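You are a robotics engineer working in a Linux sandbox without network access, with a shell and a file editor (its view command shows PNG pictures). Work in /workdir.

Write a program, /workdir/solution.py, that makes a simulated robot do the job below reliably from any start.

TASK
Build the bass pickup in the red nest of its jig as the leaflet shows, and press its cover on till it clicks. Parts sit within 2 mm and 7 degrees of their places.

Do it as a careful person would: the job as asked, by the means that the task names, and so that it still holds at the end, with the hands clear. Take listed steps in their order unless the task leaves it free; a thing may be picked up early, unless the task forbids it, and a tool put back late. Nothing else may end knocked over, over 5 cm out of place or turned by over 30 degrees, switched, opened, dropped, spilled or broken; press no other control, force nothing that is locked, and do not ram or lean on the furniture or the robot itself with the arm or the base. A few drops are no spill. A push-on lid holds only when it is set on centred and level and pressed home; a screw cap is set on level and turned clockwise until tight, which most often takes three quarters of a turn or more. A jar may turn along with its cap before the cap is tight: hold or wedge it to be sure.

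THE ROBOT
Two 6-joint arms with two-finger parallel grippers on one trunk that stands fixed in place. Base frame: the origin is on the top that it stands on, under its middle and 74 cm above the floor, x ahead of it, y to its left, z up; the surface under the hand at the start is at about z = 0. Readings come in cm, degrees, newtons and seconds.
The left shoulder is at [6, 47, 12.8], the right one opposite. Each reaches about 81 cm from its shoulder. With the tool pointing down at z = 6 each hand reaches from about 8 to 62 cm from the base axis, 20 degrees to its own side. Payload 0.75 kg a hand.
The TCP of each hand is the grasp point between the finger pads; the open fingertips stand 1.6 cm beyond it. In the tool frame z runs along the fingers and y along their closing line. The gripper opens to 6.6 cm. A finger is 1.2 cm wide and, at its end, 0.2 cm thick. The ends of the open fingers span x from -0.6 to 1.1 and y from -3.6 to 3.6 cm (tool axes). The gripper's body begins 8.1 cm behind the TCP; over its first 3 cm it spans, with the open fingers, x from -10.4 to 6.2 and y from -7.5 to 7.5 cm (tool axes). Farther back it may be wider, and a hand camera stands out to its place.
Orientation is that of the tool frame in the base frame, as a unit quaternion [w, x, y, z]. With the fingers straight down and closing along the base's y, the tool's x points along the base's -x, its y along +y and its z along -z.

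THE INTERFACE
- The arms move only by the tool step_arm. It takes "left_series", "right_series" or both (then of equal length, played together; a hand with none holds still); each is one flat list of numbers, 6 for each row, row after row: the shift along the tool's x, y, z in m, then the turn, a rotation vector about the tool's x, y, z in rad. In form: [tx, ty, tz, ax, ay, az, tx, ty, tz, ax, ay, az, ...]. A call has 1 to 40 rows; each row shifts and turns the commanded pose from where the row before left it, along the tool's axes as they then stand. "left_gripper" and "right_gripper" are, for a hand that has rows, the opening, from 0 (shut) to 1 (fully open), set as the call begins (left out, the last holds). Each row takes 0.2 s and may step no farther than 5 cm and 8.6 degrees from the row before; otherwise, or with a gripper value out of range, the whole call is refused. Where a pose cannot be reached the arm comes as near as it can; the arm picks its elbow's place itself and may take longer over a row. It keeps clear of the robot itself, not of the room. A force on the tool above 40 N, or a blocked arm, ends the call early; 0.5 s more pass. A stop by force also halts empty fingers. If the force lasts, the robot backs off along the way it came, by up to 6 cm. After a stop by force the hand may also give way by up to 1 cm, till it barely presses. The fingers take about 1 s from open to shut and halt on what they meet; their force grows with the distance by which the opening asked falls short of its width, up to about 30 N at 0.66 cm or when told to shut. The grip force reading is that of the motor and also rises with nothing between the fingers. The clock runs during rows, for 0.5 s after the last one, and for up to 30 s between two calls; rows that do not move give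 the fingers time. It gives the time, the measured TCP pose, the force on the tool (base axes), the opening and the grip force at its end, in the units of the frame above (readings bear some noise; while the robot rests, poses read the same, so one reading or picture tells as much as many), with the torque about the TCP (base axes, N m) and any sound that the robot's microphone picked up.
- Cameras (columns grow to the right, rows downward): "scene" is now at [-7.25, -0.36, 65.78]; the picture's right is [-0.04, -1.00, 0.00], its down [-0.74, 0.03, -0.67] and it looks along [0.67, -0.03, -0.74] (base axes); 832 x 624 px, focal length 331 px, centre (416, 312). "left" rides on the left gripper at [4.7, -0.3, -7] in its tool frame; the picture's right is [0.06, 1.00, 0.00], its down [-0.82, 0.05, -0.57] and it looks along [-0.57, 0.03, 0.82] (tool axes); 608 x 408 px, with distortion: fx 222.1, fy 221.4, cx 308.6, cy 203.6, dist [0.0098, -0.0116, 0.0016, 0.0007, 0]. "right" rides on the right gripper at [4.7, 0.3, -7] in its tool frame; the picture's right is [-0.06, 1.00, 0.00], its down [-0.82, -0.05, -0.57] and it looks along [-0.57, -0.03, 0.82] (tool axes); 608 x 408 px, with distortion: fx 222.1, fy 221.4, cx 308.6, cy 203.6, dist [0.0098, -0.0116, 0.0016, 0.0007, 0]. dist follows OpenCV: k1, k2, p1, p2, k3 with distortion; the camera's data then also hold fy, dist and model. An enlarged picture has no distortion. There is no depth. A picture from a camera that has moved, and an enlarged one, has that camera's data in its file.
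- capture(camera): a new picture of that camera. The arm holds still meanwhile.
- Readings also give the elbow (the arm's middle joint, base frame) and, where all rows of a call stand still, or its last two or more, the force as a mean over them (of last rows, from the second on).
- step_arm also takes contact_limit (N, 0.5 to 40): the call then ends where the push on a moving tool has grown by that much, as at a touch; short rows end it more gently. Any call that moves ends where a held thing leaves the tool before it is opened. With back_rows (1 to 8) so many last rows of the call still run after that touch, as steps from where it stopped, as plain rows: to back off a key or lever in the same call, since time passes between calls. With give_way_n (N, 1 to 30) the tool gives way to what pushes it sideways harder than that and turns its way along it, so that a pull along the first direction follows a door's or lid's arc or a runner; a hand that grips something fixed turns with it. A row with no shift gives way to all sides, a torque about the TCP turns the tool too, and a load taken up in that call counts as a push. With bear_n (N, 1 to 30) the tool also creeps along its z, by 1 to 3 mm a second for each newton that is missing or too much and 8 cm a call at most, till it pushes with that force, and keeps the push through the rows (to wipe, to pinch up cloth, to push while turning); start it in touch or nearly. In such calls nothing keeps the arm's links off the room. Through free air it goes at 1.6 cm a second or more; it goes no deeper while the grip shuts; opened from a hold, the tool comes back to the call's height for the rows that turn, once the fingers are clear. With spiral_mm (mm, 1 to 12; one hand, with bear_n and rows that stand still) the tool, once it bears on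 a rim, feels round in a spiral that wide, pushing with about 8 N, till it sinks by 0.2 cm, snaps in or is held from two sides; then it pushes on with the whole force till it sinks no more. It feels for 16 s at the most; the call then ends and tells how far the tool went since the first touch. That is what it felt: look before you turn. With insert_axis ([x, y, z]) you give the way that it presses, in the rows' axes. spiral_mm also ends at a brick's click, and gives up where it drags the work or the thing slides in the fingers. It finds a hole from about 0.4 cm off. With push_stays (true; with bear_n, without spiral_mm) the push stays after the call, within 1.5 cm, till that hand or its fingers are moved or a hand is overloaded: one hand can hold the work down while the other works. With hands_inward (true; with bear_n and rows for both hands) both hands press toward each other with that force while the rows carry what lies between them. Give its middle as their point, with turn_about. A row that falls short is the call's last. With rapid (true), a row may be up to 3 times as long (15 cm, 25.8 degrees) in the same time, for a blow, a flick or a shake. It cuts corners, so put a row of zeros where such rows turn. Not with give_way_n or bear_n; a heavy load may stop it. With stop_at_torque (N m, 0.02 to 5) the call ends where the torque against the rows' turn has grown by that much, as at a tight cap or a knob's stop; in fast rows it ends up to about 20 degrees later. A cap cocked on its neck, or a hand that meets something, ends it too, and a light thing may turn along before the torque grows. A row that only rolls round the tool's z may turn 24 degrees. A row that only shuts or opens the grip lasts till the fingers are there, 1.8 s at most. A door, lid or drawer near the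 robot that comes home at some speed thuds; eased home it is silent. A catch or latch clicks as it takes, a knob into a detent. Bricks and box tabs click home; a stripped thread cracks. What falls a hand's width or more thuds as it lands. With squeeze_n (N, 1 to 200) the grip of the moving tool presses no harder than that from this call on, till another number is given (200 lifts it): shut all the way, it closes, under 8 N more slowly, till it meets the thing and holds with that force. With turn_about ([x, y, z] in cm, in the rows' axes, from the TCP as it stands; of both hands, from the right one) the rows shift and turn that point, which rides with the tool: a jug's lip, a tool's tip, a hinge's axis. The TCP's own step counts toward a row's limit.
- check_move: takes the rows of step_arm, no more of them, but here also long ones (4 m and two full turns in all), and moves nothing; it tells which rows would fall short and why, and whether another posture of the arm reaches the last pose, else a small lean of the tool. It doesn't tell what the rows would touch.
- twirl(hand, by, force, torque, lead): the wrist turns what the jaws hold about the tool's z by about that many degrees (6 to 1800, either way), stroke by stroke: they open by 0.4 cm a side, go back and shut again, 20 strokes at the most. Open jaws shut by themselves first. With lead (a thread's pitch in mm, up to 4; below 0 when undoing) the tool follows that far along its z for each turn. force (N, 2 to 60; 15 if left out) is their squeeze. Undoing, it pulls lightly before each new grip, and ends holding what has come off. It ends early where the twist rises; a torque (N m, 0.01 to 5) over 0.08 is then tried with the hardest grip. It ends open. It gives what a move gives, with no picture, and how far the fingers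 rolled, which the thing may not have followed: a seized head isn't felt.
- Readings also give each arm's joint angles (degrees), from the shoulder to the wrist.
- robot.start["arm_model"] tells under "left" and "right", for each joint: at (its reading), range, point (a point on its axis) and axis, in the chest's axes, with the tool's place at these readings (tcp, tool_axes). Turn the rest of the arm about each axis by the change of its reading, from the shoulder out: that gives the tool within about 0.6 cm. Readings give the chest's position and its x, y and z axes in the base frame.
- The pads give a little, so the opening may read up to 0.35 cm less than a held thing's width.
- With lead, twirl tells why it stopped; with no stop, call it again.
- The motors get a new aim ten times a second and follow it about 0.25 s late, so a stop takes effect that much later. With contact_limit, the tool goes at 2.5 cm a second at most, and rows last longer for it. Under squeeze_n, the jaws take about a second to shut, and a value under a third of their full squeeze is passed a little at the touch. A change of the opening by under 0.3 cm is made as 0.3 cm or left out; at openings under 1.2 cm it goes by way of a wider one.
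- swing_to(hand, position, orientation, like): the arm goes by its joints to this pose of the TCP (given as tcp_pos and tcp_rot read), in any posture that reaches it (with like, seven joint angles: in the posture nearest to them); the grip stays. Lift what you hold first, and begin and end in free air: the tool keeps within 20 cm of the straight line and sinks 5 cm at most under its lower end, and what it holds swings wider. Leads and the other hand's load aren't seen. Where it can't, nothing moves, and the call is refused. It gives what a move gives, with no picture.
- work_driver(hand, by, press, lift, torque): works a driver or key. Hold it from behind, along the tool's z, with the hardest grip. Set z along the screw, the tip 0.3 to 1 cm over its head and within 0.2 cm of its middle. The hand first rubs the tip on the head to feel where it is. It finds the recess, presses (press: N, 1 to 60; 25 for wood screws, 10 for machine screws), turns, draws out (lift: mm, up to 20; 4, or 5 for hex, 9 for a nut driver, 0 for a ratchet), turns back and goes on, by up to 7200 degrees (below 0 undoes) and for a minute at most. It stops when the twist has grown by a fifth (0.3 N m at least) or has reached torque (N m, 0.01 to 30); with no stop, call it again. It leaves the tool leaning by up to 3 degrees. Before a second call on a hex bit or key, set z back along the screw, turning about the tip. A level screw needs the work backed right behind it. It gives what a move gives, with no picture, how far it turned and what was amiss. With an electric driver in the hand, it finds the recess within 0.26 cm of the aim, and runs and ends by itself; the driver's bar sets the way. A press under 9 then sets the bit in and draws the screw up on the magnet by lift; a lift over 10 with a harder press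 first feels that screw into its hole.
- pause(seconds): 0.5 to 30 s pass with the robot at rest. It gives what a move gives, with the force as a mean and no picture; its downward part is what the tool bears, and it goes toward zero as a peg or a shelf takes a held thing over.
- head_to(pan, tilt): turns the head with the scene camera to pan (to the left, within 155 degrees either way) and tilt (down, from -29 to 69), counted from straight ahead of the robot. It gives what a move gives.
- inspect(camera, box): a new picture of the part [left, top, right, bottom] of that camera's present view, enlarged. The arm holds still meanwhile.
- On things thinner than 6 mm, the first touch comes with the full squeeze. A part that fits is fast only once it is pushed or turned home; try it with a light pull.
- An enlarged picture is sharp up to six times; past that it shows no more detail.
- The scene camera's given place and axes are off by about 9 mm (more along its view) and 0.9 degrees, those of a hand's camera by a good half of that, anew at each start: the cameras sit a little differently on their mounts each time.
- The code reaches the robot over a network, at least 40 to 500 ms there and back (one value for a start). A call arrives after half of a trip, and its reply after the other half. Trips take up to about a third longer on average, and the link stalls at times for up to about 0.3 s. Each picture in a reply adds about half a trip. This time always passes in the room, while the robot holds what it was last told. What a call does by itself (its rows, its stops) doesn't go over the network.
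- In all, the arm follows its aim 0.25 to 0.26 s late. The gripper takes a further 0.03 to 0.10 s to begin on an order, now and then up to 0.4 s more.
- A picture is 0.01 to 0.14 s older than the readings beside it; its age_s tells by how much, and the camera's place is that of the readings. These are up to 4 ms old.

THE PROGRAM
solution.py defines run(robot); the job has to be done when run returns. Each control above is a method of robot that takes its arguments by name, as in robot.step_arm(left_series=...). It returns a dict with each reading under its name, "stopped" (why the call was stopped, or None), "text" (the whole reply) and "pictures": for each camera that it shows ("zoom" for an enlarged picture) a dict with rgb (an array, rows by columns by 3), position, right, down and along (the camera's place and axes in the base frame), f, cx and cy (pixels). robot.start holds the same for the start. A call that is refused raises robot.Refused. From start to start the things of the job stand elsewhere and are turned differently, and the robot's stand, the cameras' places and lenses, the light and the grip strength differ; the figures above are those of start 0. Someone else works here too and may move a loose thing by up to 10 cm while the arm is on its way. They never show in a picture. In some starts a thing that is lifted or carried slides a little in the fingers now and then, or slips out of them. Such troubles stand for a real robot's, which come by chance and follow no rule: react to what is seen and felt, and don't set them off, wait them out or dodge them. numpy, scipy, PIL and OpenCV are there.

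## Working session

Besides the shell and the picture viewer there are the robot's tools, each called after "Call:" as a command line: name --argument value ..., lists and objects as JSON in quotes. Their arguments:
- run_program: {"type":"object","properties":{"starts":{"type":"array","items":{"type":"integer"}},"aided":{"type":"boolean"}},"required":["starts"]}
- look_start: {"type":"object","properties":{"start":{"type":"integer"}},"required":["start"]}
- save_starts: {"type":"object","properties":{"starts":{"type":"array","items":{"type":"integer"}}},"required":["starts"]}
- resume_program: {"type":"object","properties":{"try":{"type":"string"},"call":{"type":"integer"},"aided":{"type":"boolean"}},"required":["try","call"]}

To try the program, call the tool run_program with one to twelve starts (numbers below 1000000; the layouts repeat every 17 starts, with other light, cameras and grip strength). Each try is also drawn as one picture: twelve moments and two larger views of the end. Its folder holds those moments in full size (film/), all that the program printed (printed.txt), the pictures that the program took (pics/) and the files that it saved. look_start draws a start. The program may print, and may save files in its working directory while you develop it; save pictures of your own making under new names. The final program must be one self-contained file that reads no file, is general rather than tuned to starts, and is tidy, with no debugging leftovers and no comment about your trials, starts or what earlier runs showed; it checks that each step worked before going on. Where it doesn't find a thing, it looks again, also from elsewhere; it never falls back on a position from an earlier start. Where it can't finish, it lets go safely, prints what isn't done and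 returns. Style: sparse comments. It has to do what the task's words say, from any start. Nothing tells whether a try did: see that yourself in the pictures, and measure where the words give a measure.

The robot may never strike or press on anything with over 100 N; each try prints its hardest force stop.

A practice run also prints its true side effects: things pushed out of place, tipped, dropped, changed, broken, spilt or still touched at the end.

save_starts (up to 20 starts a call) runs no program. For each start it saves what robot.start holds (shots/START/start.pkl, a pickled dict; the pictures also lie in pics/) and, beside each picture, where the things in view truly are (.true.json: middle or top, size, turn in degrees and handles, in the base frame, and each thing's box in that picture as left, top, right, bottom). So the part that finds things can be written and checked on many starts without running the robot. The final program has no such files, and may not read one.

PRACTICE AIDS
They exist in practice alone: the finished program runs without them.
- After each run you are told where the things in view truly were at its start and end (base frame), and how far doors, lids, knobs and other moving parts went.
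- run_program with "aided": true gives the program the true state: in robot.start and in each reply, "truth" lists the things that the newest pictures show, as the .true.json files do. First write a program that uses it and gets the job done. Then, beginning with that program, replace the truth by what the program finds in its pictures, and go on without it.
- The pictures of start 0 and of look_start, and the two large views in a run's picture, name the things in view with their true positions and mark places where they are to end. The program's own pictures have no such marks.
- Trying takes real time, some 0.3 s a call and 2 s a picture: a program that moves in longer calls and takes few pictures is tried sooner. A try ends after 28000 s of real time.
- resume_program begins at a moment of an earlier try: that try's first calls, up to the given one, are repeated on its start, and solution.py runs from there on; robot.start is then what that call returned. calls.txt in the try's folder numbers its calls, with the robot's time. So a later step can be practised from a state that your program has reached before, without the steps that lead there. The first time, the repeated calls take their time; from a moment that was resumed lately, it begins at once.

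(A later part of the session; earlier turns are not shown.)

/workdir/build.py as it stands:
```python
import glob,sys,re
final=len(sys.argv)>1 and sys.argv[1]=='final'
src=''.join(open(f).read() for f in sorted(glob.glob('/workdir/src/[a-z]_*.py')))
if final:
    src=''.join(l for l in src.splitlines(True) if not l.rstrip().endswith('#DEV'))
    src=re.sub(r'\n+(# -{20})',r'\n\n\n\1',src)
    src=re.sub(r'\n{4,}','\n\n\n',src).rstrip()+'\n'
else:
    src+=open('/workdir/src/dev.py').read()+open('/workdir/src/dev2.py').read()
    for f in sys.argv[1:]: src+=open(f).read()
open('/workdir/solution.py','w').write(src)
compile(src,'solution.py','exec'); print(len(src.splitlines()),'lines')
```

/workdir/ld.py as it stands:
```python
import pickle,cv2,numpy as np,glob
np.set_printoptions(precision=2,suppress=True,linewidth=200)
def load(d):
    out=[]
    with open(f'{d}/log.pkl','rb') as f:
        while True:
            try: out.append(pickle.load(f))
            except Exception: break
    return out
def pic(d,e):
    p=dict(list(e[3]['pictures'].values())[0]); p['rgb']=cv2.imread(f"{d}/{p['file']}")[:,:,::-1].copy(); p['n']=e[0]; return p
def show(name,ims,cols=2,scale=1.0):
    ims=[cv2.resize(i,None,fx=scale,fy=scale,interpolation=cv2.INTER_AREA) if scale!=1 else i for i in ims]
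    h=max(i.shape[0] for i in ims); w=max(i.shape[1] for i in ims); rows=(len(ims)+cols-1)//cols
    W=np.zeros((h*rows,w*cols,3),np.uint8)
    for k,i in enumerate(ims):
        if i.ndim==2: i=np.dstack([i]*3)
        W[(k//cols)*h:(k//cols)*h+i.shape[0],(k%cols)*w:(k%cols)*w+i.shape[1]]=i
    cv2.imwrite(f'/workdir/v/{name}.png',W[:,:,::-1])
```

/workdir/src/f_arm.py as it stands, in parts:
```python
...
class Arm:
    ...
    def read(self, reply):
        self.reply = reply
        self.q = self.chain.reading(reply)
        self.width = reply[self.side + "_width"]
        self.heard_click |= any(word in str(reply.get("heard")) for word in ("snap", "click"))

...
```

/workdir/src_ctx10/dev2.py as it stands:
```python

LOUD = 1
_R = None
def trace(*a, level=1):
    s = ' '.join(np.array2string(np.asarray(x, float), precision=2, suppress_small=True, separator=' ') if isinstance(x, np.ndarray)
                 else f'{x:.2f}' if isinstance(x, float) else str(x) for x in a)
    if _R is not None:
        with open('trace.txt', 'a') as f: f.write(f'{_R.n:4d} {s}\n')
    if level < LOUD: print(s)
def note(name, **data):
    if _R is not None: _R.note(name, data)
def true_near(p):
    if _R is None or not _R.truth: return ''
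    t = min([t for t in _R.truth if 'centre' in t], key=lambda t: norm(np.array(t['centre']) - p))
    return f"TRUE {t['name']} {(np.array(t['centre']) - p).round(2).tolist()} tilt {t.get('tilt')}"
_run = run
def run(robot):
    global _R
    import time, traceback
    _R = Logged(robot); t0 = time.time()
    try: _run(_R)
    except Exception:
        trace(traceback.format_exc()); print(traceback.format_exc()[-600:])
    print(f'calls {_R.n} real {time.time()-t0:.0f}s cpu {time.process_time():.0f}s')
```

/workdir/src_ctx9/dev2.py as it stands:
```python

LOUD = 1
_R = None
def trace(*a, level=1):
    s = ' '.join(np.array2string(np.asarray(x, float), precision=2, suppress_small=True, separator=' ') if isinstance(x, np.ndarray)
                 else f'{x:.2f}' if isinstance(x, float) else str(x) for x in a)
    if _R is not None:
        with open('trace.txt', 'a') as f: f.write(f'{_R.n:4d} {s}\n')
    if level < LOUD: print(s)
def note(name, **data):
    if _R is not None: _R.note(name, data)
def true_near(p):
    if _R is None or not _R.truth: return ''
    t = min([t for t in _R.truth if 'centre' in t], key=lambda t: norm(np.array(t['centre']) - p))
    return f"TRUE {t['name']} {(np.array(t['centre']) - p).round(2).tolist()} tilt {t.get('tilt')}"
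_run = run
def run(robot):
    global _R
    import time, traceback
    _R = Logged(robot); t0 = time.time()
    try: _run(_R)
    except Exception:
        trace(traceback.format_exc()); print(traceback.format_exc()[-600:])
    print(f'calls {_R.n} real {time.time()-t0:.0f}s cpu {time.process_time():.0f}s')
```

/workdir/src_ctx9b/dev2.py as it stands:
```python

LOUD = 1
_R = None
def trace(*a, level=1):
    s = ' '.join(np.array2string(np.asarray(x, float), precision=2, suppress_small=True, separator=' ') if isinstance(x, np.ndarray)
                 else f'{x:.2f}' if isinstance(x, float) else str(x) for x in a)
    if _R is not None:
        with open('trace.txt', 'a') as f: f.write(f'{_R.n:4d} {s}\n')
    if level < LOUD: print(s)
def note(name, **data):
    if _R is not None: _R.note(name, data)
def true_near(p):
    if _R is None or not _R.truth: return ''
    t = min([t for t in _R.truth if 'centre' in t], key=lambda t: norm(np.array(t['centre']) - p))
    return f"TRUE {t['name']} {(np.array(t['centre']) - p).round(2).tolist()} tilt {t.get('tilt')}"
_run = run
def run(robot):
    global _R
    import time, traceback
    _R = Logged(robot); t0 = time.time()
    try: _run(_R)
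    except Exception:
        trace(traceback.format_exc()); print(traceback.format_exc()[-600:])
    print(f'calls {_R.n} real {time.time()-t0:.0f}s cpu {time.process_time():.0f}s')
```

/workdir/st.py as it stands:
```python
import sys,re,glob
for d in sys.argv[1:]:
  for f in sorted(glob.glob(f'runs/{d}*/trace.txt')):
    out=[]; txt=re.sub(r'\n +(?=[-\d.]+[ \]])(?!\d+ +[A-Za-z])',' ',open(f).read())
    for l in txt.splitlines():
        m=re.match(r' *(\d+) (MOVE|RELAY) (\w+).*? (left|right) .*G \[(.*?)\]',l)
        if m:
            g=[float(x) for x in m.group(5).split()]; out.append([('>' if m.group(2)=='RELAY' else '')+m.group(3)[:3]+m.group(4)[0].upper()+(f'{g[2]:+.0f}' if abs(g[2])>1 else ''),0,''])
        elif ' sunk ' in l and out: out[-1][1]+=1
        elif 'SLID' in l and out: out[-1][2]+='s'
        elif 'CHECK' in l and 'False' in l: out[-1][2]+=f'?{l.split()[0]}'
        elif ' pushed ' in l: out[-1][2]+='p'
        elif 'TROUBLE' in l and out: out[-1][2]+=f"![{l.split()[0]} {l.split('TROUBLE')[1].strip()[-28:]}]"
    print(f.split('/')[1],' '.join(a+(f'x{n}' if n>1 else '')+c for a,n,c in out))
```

Call:
run_program --starts '[320,321,322,323,324,325,326,328]' --aided true

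```text
start 320: the program ran to its end; ended at 1500 s after 722 calls; force stops 0; side effects: none; picture: runs/031_start320/film.png
truly, at the start (base frame, cm): pickup base plate middle [41.5, -1.2, 1.4], turned -71.0 degrees; bar magnet middle [26.7, 6.3, 0.5], turned -109.0 degrees; maple spacer middle [29.6, -29.4, 0.5], turned 41.0 degrees; wound coil middle [40.0, 14.0, 0.6], turned -165.0 degrees; maple spacer middle [43.0, -14.4, 0.5], turned -48.0 degrees; wound coil middle [33.6, 30.6, 0.6], turned -99.0 degrees; pole piece middle [29.0, 24.1, 1.1], turned 88.0 degrees; pole piece middle [29.1, -5.7, 1.1], turned 167.0 degrees; pole piece middle [10.7, -20.5, 1.1], turned -150.0 degrees; pole piece middle [12.5, -8.0, 1.1], turned 154.0 degrees; pole piece middle [16.4, 0.1, 1.1], turned 36.0 degrees; pole piece middle [23.7, 13.3, 1.1], turned 16.0 degrees; pole piece middle [20.0, 7.3, 1.1], turned -3.0 degrees; pole piece middle [33.1, -10.2, 1.1], turned -140.0 degrees; pickup cover middle [53.0, -22.5, 1.2], turned 165.0 degrees; leaflet middle [58.8, 5.1, 13.3], turned -86.0 degrees
truly, at the end (base frame, cm): pickup base plate middle [33.9, 3.0, 2.4], turned -90.0 degrees; bar magnet middle [34.0, 3.0, 2.2], turned -90.0 degrees; maple spacer middle [36.0, 2.9, 2.2], turned -90.0 degrees; wound coil middle [32.8, 3.0, 3.2], turned 90.0 degrees; maple spacer middle [31.9, 3.0, 2.1], turned -90.0 degrees; wound coil middle [35.1, 3.0, 3.2], turned -90.0 degrees; pole piece middle [35.1, 0.1, 3.1], turned 154.0 degrees; pole piece middle [32.8, 2.0, 3.1], turned 136.0 degrees; pole piece middle [32.8, 3.9, 3.0], turned 90.0 degrees; pole piece middle [35.1, 5.8, 3.0], turned 13.0 degrees; pole piece middle [35.2, 3.9, 3.1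], turned -11.0 degrees; pole piece middle [35.1, 2.0, 3.1], turned -118.0 degrees; pole piece middle [32.8, 5.8, 3.0], turned -140.0 degrees; pole piece middle [32.8, 0.1, 3.1], turned 151.0 degrees; pickup cover middle [33.9, 3.0, 2.9], turned -90.0 degrees; transverse bar middle [30.4, -45.7, 0.8], turned 0.0 degrees
TROUBLE PRACTICE DROP spacer [ 3. -9.]
TROUBLE PRACTICE DROP coil [1. 2.]
TROUBLE PRACTICE DROP pole piece [-2.  2.]
TROUBLE PRACTICE DROP cover [ 1. -3.]
The pickup is built, and its cover has clicked home.
calls 723 real 1477s cpu 108s

start 321: the program ran to its end; ended at 1585 s after 677 calls; force stops 0; side effects: none; picture: runs/031_start321/film.png
truly, at the start (base frame, cm): pickup base plate middle [19.3, 6.8, 1.0], turned -13.0 degrees; bar magnet middle [44.4, -1.8, 0.5], turned -91.0 degrees; maple spacer middle [43.1, -16.3, 0.5], turned -44.0 degrees; wound coil middle [42.7, 25.0, 0.6], turned -136.0 degrees; maple spacer middle [38.3, -33.6, 0.5], turned 95.0 degrees; wound coil middle [33.0, 34.2, 0.6], turned -141.0 degrees; pole piece middle [32.6, -18.1, 1.1], turned -171.0 degrees; pole piece middle [33.2, 13.5, 1.1], turned 95.0 degrees; pole piece middle [29.4, 16.8, 1.1], turned 0.0 degrees; pole piece middle [30.4, -26.8, 1.1], turned -144.0 degrees; pole piece middle [21.7, -30.9, 1.1], turned -163.0 degrees; pole piece middle [37.1, -10.6, 1.1], turned 76.0 degrees; pole piece middle [38.2, 10.2, 1.9], turned 12.0 degrees; pole piece middle [14.7, -14.7, 1.1], turned -103.0 degrees; pickup cover middle [14.4, -25.2, 1.2], turned -127.0 degrees; end block middle [41.9, -36.0, 3.3], turned -10.0 degrees
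truly, at the end (base frame, cm): pickup base plate middle [33.9, 3.0, 2.3], turned -90.0 degrees; bar magnet middle [33.9, 3.0, 2.1], turned -90.0 degrees; maple spacer middle [35.9, 3.0, 2.1], turned 90.0 degrees; wound coil middle [35.1, 3.0, 3.1], turned -90.0 degrees; maple spacer middle [31.9, 3.0, 2.1], turned 90.0 degrees; wound coil middle [32.7, 3.1, 3.1], turned -90.0 degrees; pole piece middle [32.7, 2.1, 3.0], turned 119.0 degrees; pole piece middle [32.7, 4.0, 3.0], turned 87.0 degrees; pole piece middle [35.1, 2.1, 3.0], turned 115.0 degrees; pole piece middle [32.7, 5.9, 3.0], turned 141.0 degrees; pole piece middle [32.7, 0.2, 3.0], turned -52.0 degrees; pole piece middle [35.1, 4.0, 3.0], turned -169.0 degrees; pole piece middle [35.1, 0.2, 3.0], turned 92.0 degrees; pole piece middle [35.1, 5.8, 3.0], turned -109.0 degrees; pickup cover middle [33.9, 3.0, 2.8], turned 90.0 degrees; transverse bar middle [30.4, -45.7, 0.8], turned 0.0 degrees
TROUBLE PRACTICE DROP base plate [-3.  1.]
TROUBLE PRACTICE DROP spacer [-2. -2.]
TROUBLE PRACTICE DROP coil [1. 8.]
TROUBLE PRACTICE DROP pole piece [-2. -7.]
The pickup is built, and its cover has clicked home.
calls 678 real 1533s cpu 115s

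start 322: the program ran to its end; ended at 885 s after 424 calls; force stops 0; side effects: top bar was pushed out of place; picture: runs/031_start322/film.png
truly, at the start (base frame, cm): pickup base plate middle [23.9, 20.3, 1.0], turned -159.0 degrees; bar magnet middle [28.0, 29.6, 0.5], turned 162.0 degrees; maple spacer middle [33.7, 24.7, 0.5], turned 81.0 degrees; wound coil middle [14.9, 7.3, 0.6], turned 59.0 degrees; maple spacer middle [34.2, -19.6, 0.5], turned -60.0 degrees; wound coil middle [47.2, 35.8, 0.6], turned -117.0 degrees; pole piece middle [43.5, 10.3, 1.1], turned -156.0 degrees; pole piece middle [34.6, -6.4, 1.1], turned 30.0 degrees; pole piece middle [41.6, 19.9, 1.1], turned -166.0 degrees; pole piece middle [26.0, 2.4, 1.1], turned 167.0 degrees; pole piece middle [48.5, 23.5, 1.1], turned 40.0 degrees; pole piece middle [42.9, -15.1, 1.1], turned -85.0 degrees; pole piece middle [34.9, 5.8, 1.9], turned -24.0 degrees; pole piece middle [21.3, 8.9, 1.1], turned 93.0 degrees; pickup cover middle [45.9, 1.2, 1.2], turned -98.0 degrees; long finger brace middle [24.4, -26.5, 0.6], turned 0.0 degrees
truly, at the end (base frame, cm): pickup base plate middle [33.9, 13.0, 2.4], turned 90.0 degrees; bar magnet middle [35.4, 14.9, 2.4], turned 118.0 degrees; maple spacer middle [34.6, 24.5, 0.5], turned 74.0 degrees; wound coil middle [14.9, 7.3, 0.6], turned 59.0 degrees; maple spacer middle [34.2, -19.6, 0.5], turned -60.0 degrees; wound coil middle [47.2, 35.8, 0.6], turned -117.0 degrees; pole piece middle [43.5, 10.3, 1.1], turned -156.0 degrees; pole piece middle [34.6, -6.4, 1.1], turned 30.0 degrees; pole piece middle [41.6, 19.9, 1.1], turned -166.0 degrees; pole piece middle [26.0, 2.4, 1.1], turned 167.0 degrees; pole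 piece middle [48.5, 23.5, 1.1], turned 40.0 degrees; pole piece middle [42.9, -15.1, 1.1], turned -85.0 degrees; pole piece middle [43.8, 25.0, 1.1], turned 29.0 degrees; pole piece middle [21.3, 8.9, 1.1], turned 93.0 degrees; pickup cover middle [45.9, 1.2, 1.2], turned -98.0 degrees; lower cross brace middle [34.9, -40.0, 0.8], turned 0.0 degrees
TROUBLE the base plate is not where it was
TROUBLE PRACTICE DROP base plate [-5.  2.]
TROUBLE PRACTICE DROP magnet [-1.  2.]
TROUBLE something lies on the free spot
TROUBLE the magnet has slid too far in the fingers
TROUBLE the magnet has slid too far in the fingers
TROUBLE the arm fell short
TROUBLE the magnet has slid too far in the fingers
TROUBLE the magnet has slid too far in the fingers
Not done: magnet, spacer, spacer, coil, coil, pole piece, pole piece, pole piece, pole piece, pole piece, pole piece, pole piece, pole piece, cover - at last, the magnet has slid too far in the fingers
calls 425 real 907s cpu 118s

start 323: the program ran to its end; ended at 2380 s after 1162 calls; force stops 0; side effects: none; picture: runs/031_start323/film.png
truly, at the start (base frame, cm): pickup base plate middle [20.1, 5.5, 1.0], turned -66.0 degrees; bar magnet middle [35.1, -3.9, 0.5], turned -31.0 degrees; maple spacer middle [45.7, 18.6, 0.5], turned 144.0 degrees; wound coil middle [18.3, 22.3, 0.6], turned -168.0 degrees; maple spacer middle [16.4, -20.3, 0.5], turned 75.0 degrees; wound coil middle [34.4, 35.3, 0.6], turned -112.0 degrees; pole piece middle [20.9, -21.3, 1.1], turned 67.0 degrees; pole piece middle [38.4, -10.5, 1.1], turned -39.0 degrees; pole piece middle [29.1, -15.8, 1.1], turned -160.0 degrees; pole piece middle [35.7, 25.6, 1.1], turned -94.0 degrees; pole piece middle [62.0, -4.6, 1.1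], turned 9.0 degrees; pole piece middle [44.7, 12.5, 1.1], turned -43.0 degrees; pole piece middle [19.8, 14.4, 1.1], turned 159.0 degrees; pickup cover middle [45.4, -4.9, 1.2], turned -103.0 degrees; leaflet middle [61.7, 21.7, 13.3], turned -92.0 degrees; end block middle [41.9, -26.0, 3.3], turned -10.0 degrees
truly, at the end (base frame, cm): pickup base plate middle [34.0, 13.0, 2.3], turned -90.0 degrees; bar magnet middle [34.0, 13.0, 2.1], turned 90.0 degrees; maple spacer middle [36.0, 12.9, 2.1], turned 90.0 degrees; wound coil middle [32.8, 12.9, 3.1], turned 90.0 degrees; wound coil middle [35.2, 12.9, 3.1], turned -90.0 degrees; pole piece middle [32.7, 12.0, 3.0], turned -111.0 degrees; pole piece middle [35.2, 11.9, 3.0], turned 135.0 degrees; pole piece middle [35.2, 10.1, 3.0], turned -44.0 degrees; pickup cover middle [43.7, 8.3, 1.2], turned -96.0 degrees; lower cross brace middle [34.9, -40.0, 0.8], turned 0.0 degrees; transverse bar middle [30.4, -35.7, 0.8], turned 0.0 degrees; flat brace middle [27.9, -31.0, 1.1], turned 0.0 degrees; long finger brace middle [24.4, -26.5, 0.6], turned 0.0 degrees; neck block middle [44.4, -33.5, 2.9], turned 0.0 degrees; short finger brace middle [33.4, -26.5, 0.6], turned 0.0 degrees; end block middle [41.9, -26.0, 3.3], turned -10.0 degrees
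TROUBLE PRACTICE DROP spacer [5. 4.]
TROUBLE PRACTICE DROP coil [-2.  1.]
TROUBLE PRACTICE DROP pole piece [-4.  1.]
TROUBLE PRACTICE DROP cover [ 3. -4.]
TROUBLE no cover is to be seen
TROUBLE no cover is to be seen
TROUBLE no cover is to be seen
TROUBLE no cover is to be seen
TROUBLE no cover is to be seen
TROUBLE no cover is to be seen
TROUBLE no cover is to be seen
Not done: cover - at last, no cover is to be seen
calls 1163 real 2486s cpu 455s

start 324: the program ran to its end; ended at 2979 s after 1273 calls; force stops 0; side effects: none; picture: runs/031_start324/film.png
truly, at the start (base frame, cm): pickup base plate middle [39.4, 7.3, 1.8], turned 140.0 degrees; bar magnet middle [37.4, 12.6, 0.5], turned 142.0 degrees; maple spacer middle [36.6, -26.0, 0.5], turned -18.0 degrees; wound coil middle [8.4, 0.7, 0.6], turned -80.0 degrees; maple spacer middle [14.4, -9.5, 0.5], turned -34.0 degrees; wound coil middle [34.0, 25.8, 0.6], turned 65.0 degrees; pole piece middle [22.4, 4.2, 1.1], turned -27.0 degrees; pole piece middle [23.5, -10.5, 1.1], turned 57.0 degrees; pole piece middle [16.2, -15.6, 1.1], turned -89.0 degrees; pole piece middle [15.2, -0.4, 1.1], turned 10.0 degrees; pole piece middle [29.6, -34.5, 1.1], turned 98.0 degrees; pole piece middle [48.0, -21.6, 1.1], turned -85.0 degrees; pole piece middle [30.2, -13.0, 1.1], turned -99.0 degrees; pickup cover middle [45.7, -14.2, 1.2], turned -90.0 degrees; leaflet middle [60.8, 0.4, 13.3], turned -92.0 degrees; end block middle [41.9, -41.0, 3.3], turned -10.0 degrees
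truly, at the end (base frame, cm): pickup base plate middle [33.9, -2.0, 2.3], turned 90.0 degrees; bar magnet middle [34.0, -2.0, 2.1], turned -90.0 degrees; maple spacer middle [31.9, -2.0, 2.1], turned 90.0 degrees; wound coil middle [32.7, -2.0, 3.1], turned -90.0 degrees; wound coil middle [35.2, -2.0, 3.1], turned 90.0 degrees; pole piece middle [35.2, -1.1, 3.0], turned 88.0 degrees; pole piece middle [32.7, 0.8, 3.0], turned -54.0 degrees; pole piece middle [32.8, -1.1, 3.0], turned 93.0 degrees; pole piece middle [32.8, -4.8, 3.0], turned -152.0 degrees; pole piece middle [32.8, -3.0, 3.0], turned 108.0 degrees; pickup cover middle [36.9, -2.1, 3.3], turned -89.0 degrees; flat brace middle [27.9, -46.0, 1.1], turned 0.0 degrees; transverse bar middle [30.4, -50.7, 0.8], turned 0.0 degrees; long finger brace middle [24.4, -41.5, 0.6], turned 0.0 degrees; lower cross brace middle [34.9, -55.0, 0.8], turned 0.0 degrees; short finger brace middle [33.4, -41.5, 0.6], turned 0.0 degrees
TROUBLE PRACTICE DROP spacer [-2. -0.]
TROUBLE stopped in row 4 (right hand): the held thing left the tool; the commanded pose is now the measured one
TROUBLE something lies on the free spot
TROUBLE PRACTICE DROP coil [1. 5.]
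TROUBLE PRACTICE DROP pole piece [-2. -4.]
TROUBLE PRACTICE DROP cover [ 1. -1.]
TROUBLE no cover is to be seen
TROUBLE no cover is to be seen
TROUBLE no cover is to be seen
TROUBLE no cover is to be seen
TROUBLE no cover is to be seen
TROUBLE no cover is to be seen
TROUBLE no cover is to be seen
Not done: cover - at last, no cover is to be seen
calls 1274 real 2941s cpu 519s

start 325: the program ran to its end; ended at 2011 s after 893 calls; force stops 0; side effects: none; picture: runs/031_start325/film.png
truly, at the start (base frame, cm): pickup base plate middle [20.3, 20.8, 1.4], turned -108.0 degrees; bar magnet middle [23.2, 9.9, 0.5], turned 123.0 degrees; maple spacer middle [21.8, 0.1, 0.5], turned -72.0 degrees; wound coil middle [44.6, 4.1, 0.6], turned 128.0 degrees; maple spacer middle [22.6, -14.0, 0.5], turned 88.0 degrees; wound coil middle [33.3, 23.5, 0.6], turned 159.0 degrees; pole piece middle [37.3, -9.4, 1.1], turned 175.0 degrees; pole piece middle [36.3, 13.4, 1.1], turned -15.0 degrees; pole piece middle [29.5, -29.2, 1.1], turned 117.0 degrees; pole piece middle [31.1, -7.7, 1.1], turned 170.0 degrees; pole piece middle [14.4, -7.0, 1.1], turned -171.0 degrees; pole piece middle [37.6, 3.7, 1.9], turned 65.0 degrees; pole piece middle [19.5, -9.8, 1.1], turned -169.0 degrees; pole piece middle [17.1, -21.5, 1.1], turned -153.0 degrees; pickup cover middle [41.5, -16.9, 1.2], turned -58.0 degrees; leaflet middle [59.6, -5.3, 13.3], turned -91.0 degrees
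truly, at the end (base frame, cm): wound coil middle [35.1, 3.0, 3.1], turned 90.0 degrees; wound coil middle [32.7, 3.0, 3.1], turned -90.0 degrees; pole piece middle [32.7, 5.8, 3.0], turned -64.0 degrees; pole piece middle [35.1, 2.1, 3.0], turned 94.0 degrees; pole piece middle [32.7, 2.0, 3.0], turned 46.0 degrees; pole piece middle [32.7, 3.9, 3.0], turned 172.0 degrees; pole piece middle [35.1, 4.0, 3.0], turned -65.0 degrees; pole piece middle [35.1, 0.2, 3.0], turned -21.0 degrees; pole piece middle [35.1, 5.9, 3.0], turned -163.0 degrees; pole piece middle [32.7, 0.2, 3.0], turned 26.0 degrees; pickup cover middle [33.9, 3.0, 2.8], turned -90.0 degrees; transverse bar middle [30.4, -45.7, 0.8], turned 0.0 degrees; flat brace middle [27.9, -41.0, 1.1], turned 0.0 degrees; lower cross brace middle [34.9, -50.0, 0.8], turned 0.0 degrees; long finger brace middle [24.4, -36.5, 0.6], turned 0.0 degrees; short finger brace middle [33.4, -36.5, 0.6], turned 0.0 degrees
TROUBLE PRACTICE DROP base plate [-1.  1.]
TROUBLE PRACTICE DROP coil [1. 7.]
TROUBLE the fingers do not get down beside the coil
TROUBLE PRACTICE DROP pole piece [-0. -3.]
TROUBLE PRACTICE DROP cover [ 2. -7.]
TROUBLE the cover is not at the height where it should be pressed
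The pickup is built, and its cover has clicked home.
calls 894 real 1909s cpu 134s

start 326: the program ran to its end; ended at 1693 s after 759 calls; force stops 0; side effects: none; picture: runs/031_start326/film.png
truly, at the start (base frame, cm): pickup base plate middle [9.7, 18.2, 1.0], turned -102.0 degrees; bar magnet middle [26.8, -0.5, 0.5], turned -95.0 degrees; maple spacer middle [21.5, 2.9, 0.5], turned -78.0 degrees; wound coil middle [14.9, 1.6, 0.6], turned 56.0 degrees; maple spacer middle [42.7, -0.9, 0.5], turned 52.0 degrees; wound coil middle [32.8, 23.9, 0.6], turned 55.0 degrees; pole piece middle [40.9, -8.8, 1.1], turned 117.0 degrees; pole piece middle [11.0, -5.5, 1.1], turned -82.0 degrees; pole piece middle [20.5, -7.1, 1.1], turned 138.0 degrees; pole piece middle [34.5, -16.3, 1.1], turned -126.0 degrees; pole piece middle [45.7, -8.9, 1.1], turned 147.0 degrees; pole piece middle [17.6, -24.2, 1.1], turned 8.0 degrees; pole piece middle [37.3, -15.5, 1.1], turned -34.0 degrees; pole piece middle [37.0, -25.0, 1.1], turned -157.0 degrees; pickup cover middle [46.6, -18.2, 1.2], turned -86.0 degrees; leaflet middle [62.1, 8.4, 13.3], turned -92.0 degrees
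truly, at the end (base frame, cm): pickup base plate middle [33.9, 3.1, 2.3], turned -90.0 degrees; bar magnet middle [33.9, 3.0, 2.1], turned -90.0 degrees; maple spacer middle [35.9, 3.1, 2.1], turned -90.0 degrees; wound coil middle [35.1, 3.0, 3.1], turned 90.0 degrees; maple spacer middle [31.9, 3.0, 2.1], turned 90.0 degrees; wound coil middle [32.7, 3.0, 3.1], turned 90.0 degrees; pole piece middle [32.7, 5.8, 3.0], turned -156.0 degrees; pole piece middle [35.1, 2.1, 3.0], turned 54.0 degrees; pole piece middle [35.1, 0.2, 3.0], turned 132.0 degrees; pole piece middle [32.7, 4.0, 3.0], turned 166.0 degrees; pole piece middle [32.7, 0.2, 3.0], turned 165.0 degrees; pole piece middle [35.1, 5.9, 3.0], turned 168.0 degrees; pole piece middle [32.7, 2.1, 3.0], turned -100.0 degrees; pole piece middle [35.1, 4.0, 3.0], turned 139.0 degrees; pickup cover middle [33.9, 3.1, 2.8], turned -90.0 degrees; transverse bar middle [30.4, -45.7, 0.8], turned 0.0 degrees
TROUBLE PRACTICE DROP base plate [-3.  2.]
TROUBLE PRACTICE DROP magnet [-4. -2.]
TROUBLE PRACTICE DROP spacer [-6. -0.]
TROUBLE stopped in row 4 (left hand): the held thing left the tool; the commanded pose is now the measured one
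TROUBLE stopped in row 4 (left hand): the held thing left the tool; the commanded pose is now the measured one
TROUBLE PRACTICE DROP pole piece [ 2. -4.]
The pickup is built, and its cover has clicked home.
calls 760 real 1628s cpu 143s

start 328: the program ran to its end; ended at 2590 s after 1189 calls; force stops 0; side effects: none; picture: runs/031_start328/film.png
truly, at the start (base frame, cm): pickup base plate middle [19.0, 29.8, 1.0], turned -34.0 degrees; bar magnet middle [19.5, 13.7, 0.5], turned -146.0 degrees; maple spacer middle [28.0, -30.4, 0.5], turned -87.0 degrees; wound coil middle [35.3, 20.0, 0.6], turned 174.0 degrees; maple spacer middle [16.5, -13.6, 0.5], turned -5.0 degrees; wound coil middle [32.1, 27.7, 0.6], turned -45.0 degrees; pole piece middle [14.4, 1.3, 1.1], turned -140.0 degrees; pole piece middle [45.7, -6.0, 1.1], turned 175.0 degrees; pole piece middle [22.1, -6.5, 1.1], turned -116.0 degrees; pole piece middle [26.1, 2.2, 1.1], turned -125.0 degrees; pole piece middle [43.0, 8.2, 1.1], turned 28.0 degrees; pole piece middle [18.0, -7.2, 1.1], turned 47.0 degrees; pole piece middle [41.7, 14.2, 1.1], turned 40.0 degrees; pole piece middle [28.0, 6.5, 0.5], turned 90.0 degrees; pickup cover middle [14.7, -28.5, 1.2], turned 51.0 degrees; leaflet middle [61.5, 1.0, 13.3], turned -87.0 degrees
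truly, at the end (base frame, cm): 
TROUBLE stopped in row 24 (left hand): the held thing left the tool; the commanded pose is now the measured one
TROUBLE PRACTICE DROP magnet [-7.  5.]
TROUBLE PRACTICE DROP spacer [-2. -2.]
TROUBLE PRACTICE DROP pole piece [-2. -3.]
TROUBLE PRACTICE DROP cover [-3. -6.]
TROUBLE no cover is to be seen
TROUBLE no cover is to be seen
TROUBLE no cover is to be seen
TROUBLE no cover is to be seen
TROUBLE no cover is to be seen
TROUBLE no cover is to be seen
TROUBLE no cover is to be seen
Not done: cover - at last, no cover is to be seen
calls 1190 real 2696s cpu 500s
```

```bash
cd /workdir; python3 build.py final; python3 st.py 031 | cut -c1-900; for s in 323 324 328; do python3 - <<E
from ld import *
d='runs/031_start$s'; t=None
for e in load(d):
    if e[1]!='note':
        for x in e[3].get('truth') or []:
            if 'cover' in x['name']: t=x
print(d,{k:t[k] for k in t if k in('centre','tilt','yaw','turn')})
E
done; grep "SUSPECT\|TROUBLE\|RELAY\|MOVE\|found" runs/031_start322/trace.txt | cut -c1-130 | awk '$1>160 && $1<230'
```

```text
2241 lines
031_start320 basR-8s magL spaR![132 ACTICE DROP spacer [ 3. -9.]]?136?136 spaR spaR-8 coiL![231 PRACTICE DROP coil [1. 2.]]?235?235 coiLx2 coiL polL-8x3 polL polL![421 CE DROP pole piece [-2.  2.]]?425?425?425?425?425?425 polL polLx2 polR polR-8 polR-8 >polL-45 polLx2 covR-16![649 RACTICE DROP cover [ 1. -3.]]?653 covR-8p
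031_start321 basL![61 CE DROP base plate [-3.  1.]]?65 >polL basL magR-8 spaR-8![165 ACTICE DROP spacer [-2. -2.]]?169?169 spaL spaR-8 coiL![254 PRACTICE DROP coil [1. 8.]]?258?258 coiLx2 coiL polL-8 polL polR-16 polL-25 polR![450 CE DROP pole piece [-2. -7.]]?455?455?455?455 polR polR-8 >polL-45 polL >polL+55 >polR-45 >polL+55 polL covR-8p
031_start322 >polL basL![68 se plate is not where it was] basL![92 CE DROP base plate [-5.  2.]]?96 basL magL![147 ACTICE DROP magnet [-1.  2.]]?151 >magR >magRs![183 ething lies on the free spot] magL magLx3![255  slid too far in the fingers]?268 magL magL![308  slid too far in the fingers]![321 the arm fell short]?324 magLss![345  slid too far in the fingers]?358 magLx3![414  slid too far in the fingers]
031_start323 basL magL-8 spaL![117 PRACTICE DROP spacer [5. 4.]]?121?121 spaR-25x3 spaL-6 coiL coiL![237 PRACTICE DROP coil [-2.  1.]]?241 coiL polL polL polL![337 CE DROP pole piece [-4.  1.]]?341?341?341?341?341?341 polL polL-8 polR-25x4 polL-25 polL-35 >polR+45 polL covR-35![597 RACTICE DROP cover [ 3. -4.]]?601![680 no cover is to be seen]![759 no cover is to be seen]![838 no cover is to be seen]![921 no cover is to be seen]![1002 no cover is to be seen]![1083 no cover is to be seen]![1162 no cover is to be seen]
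031_start324 basL+8x4 magL-8 spaR![160 ACTICE DROP spacer [-2. -0.]]?164?164 spaR >spaR+43 >spaR-35![215 pose is now the measured one] >spaR-35![245 ething lies on the free spot] spaR coiL-8![308 PRACTICE DROP coil [1. 5.]]?312?312 coiL-8 coiR-25 polR polR polL-8 polL-8x4 polR![522 CE DROP pole piece [-2. -4.]]?526?526?526?526 polR-8 polR-8 polR-8 >polR-45 polR-8 covR![680 RACTICE DROP cover [ 1. -1.]]?684![770 no cover is to be seen]![854 no cover is to be seen]![934 no cover is to be seen]![1022 no cover is to be seen]![1103 no cover is to be seen]![1187 no cover is to be seen]![1273 no cover is to be seen]
031_start325 >polL basL![85 CE DROP base plate [-1.  1.]]?89 basL magL spaLx2 >spaR spaLx2 coiL![265 PRACTICE DROP coil [1. 7.]]?269?269 >coiL![302 not get down beside the coil] >coiL coiL >polL >coiL >coiL >coiL coiL polL-8 polL polL polL-8 polR-8 polR-8![583 CE DROP pole piece [-0. -3.]]?587?587?587 polR-8 polL-16 >polL >polL-45 polL covR-8![747 RACTICE DROP cover [ 2. -7.]]?751 covR-8![823 t where it should be pressed]?826 covLp
031_start326 basL![59 CE DROP base plate [-3.  2.]]?63 basLx3 magL![133 ACTICE DROP magnet [-4. -2.]]?137 magLx2 spaL![190 ACTICE DROP spacer [-6. -0.]]?194?194 spaR+8x2 >spaL-35![260 pose is now the measured one] >spaL-35![292 pose is now the measured one] >spaL+43 >spaL+43 spaL coiL coiLx2 polL-8 polL polR-16 polR-25 polR-8 polR-8 polR-16![596 CE DROP pole piece [ 2. -4.]]?600?600 polR-16 >polL >polL >polL-45 polL covR-8p
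031_start328 basL![58 pose is now the measured one] magL![82 ACTICE DROP magnet [-7.  5.]]?86 magL spaR-8![135 ACTICE DROP spacer [-2. -2.]]?139?139 spaL spaR-16 coiLx2 coiL polL-8 polL polL polL polL![385 CE DROP pole piece [-2. -3.]]?390?390?390?390 polL polR-8 >polL-45 polL >polL-45 polL covR-8![561 RACTICE DROP cover [-3. -6.]]?565![653 no cover is to be seen]![739 no cover is to be seen]![827 no cover is to be seen]![917 no cover is to be seen]![1011 no cover is to be seen]![1099 no cover is to be seen]![1189 no cover is to be seen]
runs/031_start323 {'centre': [43.7, 8.3, 1.2], 'yaw': -96.0, 'tilt': 180}
runs/031_start324 {'centre': [36.9, -2.1, 3.3], 'yaw': -89.0, 'tilt': 35}
runs/031_start328 {'centre': [30.9, -1.9, 6.1], 'yaw': -90.0, 'tilt': 0}
 161 RELAY magnet right 0.54 [ 24.6 -35.3   0.3] [16.5 -3. ] G [0.  0.4 0.  0. ] 2.19
 183 TROUBLE something lies on the free spot
 201 found rack 1 of 1 [27.8 -6.2  0.   0.8]
 201 found cover 1 of 1 [46.1  1.7 -0.   0.8]
 201 found coil 2 of 2 [14.9  7.4  0.   0.9] [47.1 36.4 -0.1  0.8]
 201 found rest 1 of 1 [25.2 29.8 -0.1  0.6]
 201 found magnet 1 of 1 [16.8 -3.1  0.5  0.7]
 201 found spacer 2 of 2 [33.6 25.1 -0.1  0.9] [ 34.5 -19.2  -0.    0.8]
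 201 found pole piece 8 of 8 [41.5 20.4  0.   0.8] [43.7 25.5  0.   0.8] [43.6 10.8  0.   0.7] [48.4 24.1  0.   0.7] [34.7 -6.  -0
 201 MOVE magnet left 0.35 [16.7 -3.1  0.6] [33.9 13.4] G [0.  0.4 0.  0. ] 2.19
 203 MOVE magnet left 0.38 [16.8 -3.2  1. ] [33.9 13.4] G [0.  0.4 0.  0. ] 2.19
```

```bash
cd /workdir; python3 - <<'E'
from ld import *
ims=[]
for d,n in (('runs/031_start324',683),('runs/031_start328',564),('runs/031_start328',570),('runs/031_start328',572)):
    e=[e for e in load(d) if e[1]=='inspect' and e[0]>=n-1][0]; ims.append(cv2.resize(pic(d,e)['rgb'],(600,420),interpolation=cv2.INTER_AREA)); print(e[0],e[2])
show('a',ims,2,.85)
E
grep "SUSPECT\|TROUBLE\|rummage\|found" runs/031_start324/trace.txt | cut -c1-150 | awk '$1>680 && $1<720'; tail -3 runs/031_start328/trace.txt | cut -c1-200
```

```text
683 {'camera': 'right', 'box': [209, 121, 411, 256]}
564 {'camera': 'left', 'box': [205, 115, 410, 252]}
569 {'camera': 'scene', 'box': [297, 166, 500, 319]}
571 {'camera': 'scene', 'box': [458, 166, 661, 319]}
 692 found rack 1 of 1 [ 27.3 -21.4   0.    0.9]
 692 found cover 0 of 1
 692 found rest 1 of 1 [25.  14.6 -0.1  0.7]
 692 rummage cover
 697 rummage cover [ 31.18 -13.86   1.65   0.99] [ 32.08 -13.18   1.32   0.56]
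 697 SUSPECT cover [ 31.18 -13.86   1.65] 0.14 0.88 TRUE pole piece [1.65, 8.89, 0.21] tilt 0
 704 rummage cover [22.38  3.89  0.16  0.95] [22.35  4.06  0.31  0.61] [22.84  3.78  0.15  0.57]
 704 SUSPECT cover [22.38  3.89  0.16] 0.16 0.74 TRUE pole piece [10.14, -3.06, 1.7] tilt 180
 713 rummage cover [ 30.4  -13.26   1.13   0.95] [ 32.1  -12.92   1.18   0.58]
 718 rummage cover
1189  sight cover 0.26 357 1.19 [-0.02  2.05  2.02  1.83 -1.31  7.05]
1189  sight cover 0.22 346 1.66 [-1.59  1.84  0.96  0.05  0.07  6.56]
1189 TROUBLE no cover is to be seen
```

View /workdir/v/a.png

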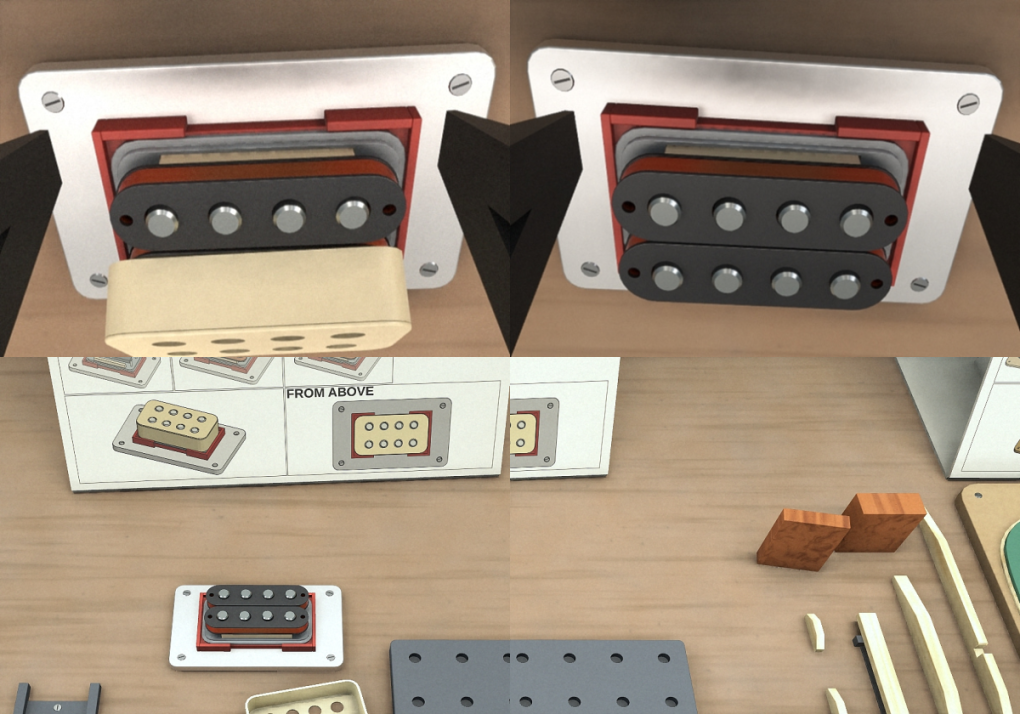

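```bash
cd /workdir; python3 - <<'E'
import glob,re
n=0
for f in sorted(glob.glob('runs/0[123]*/trace.txt')):
    L=open(f).read().splitlines(); k=0; last=''; g=0; n+=1
    for l in L:
        if re.match(r' *\d+ (MOVE|RELAY)',l): last=' '.join(l.split()[1:3])
        if ' gripped' in l: k+=1; g=int(l.split()[0]); w=l.split()[2]
        if 'TROUBLE' in l and ('left the tool' in l or 'does not sit' in l) and int(l.split()[0])-g>1: print(f.split('/')[1],'grip',k,last,w,'calls after grip',int(l.split()[0])-g,l.split('TROUBLE')[1][:30])
        if 'SLID' in l and 0: print(f,k,last,'slid')
print(n)
E
```

```text
015_start2 grip 2 MOVE base 4.74 calls after grip 2  stopped in row 10 (left hand)
017_start5 grip 1 MOVE base 4.73 calls after grip 2  stopped in row 18 (left hand)
018_start5 grip 1 MOVE base 4.68 calls after grip 2  stopped in row 25 (left hand)
018_start5 grip 3 MOVE magnet 1.10 calls after grip 2  stopped in row 7 (left hand):
020_start1 grip 6 MOVE coil 2.20 calls after grip 2  stopped in row 5 (right hand)
020_start7 grip 7 MOVE coil 2.26 calls after grip 2  stopped in row 10 (left hand)
028_start312 grip 6 MOVE coil 2.26 calls after grip 2  stopped in row 7 (right hand)
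029_start310 grip 5 MOVE spacer 0.41 calls after grip 2  stopped in row 17 (left hand)
030_start321 grip 3 MOVE base 4.68 calls after grip 2  stopped in row 13 (left hand)
030_start324 grip 5 RELAY spacer 5.92 calls after grip 25  stopped in row 7 (right hand)
030_start324 grip 5 RELAY spacer 5.92 calls after grip 54  stopped in row 7 (right hand)
031_start328 grip 1 MOVE base 4.69 calls after grip 2  stopped in row 24 (left hand)
92
```

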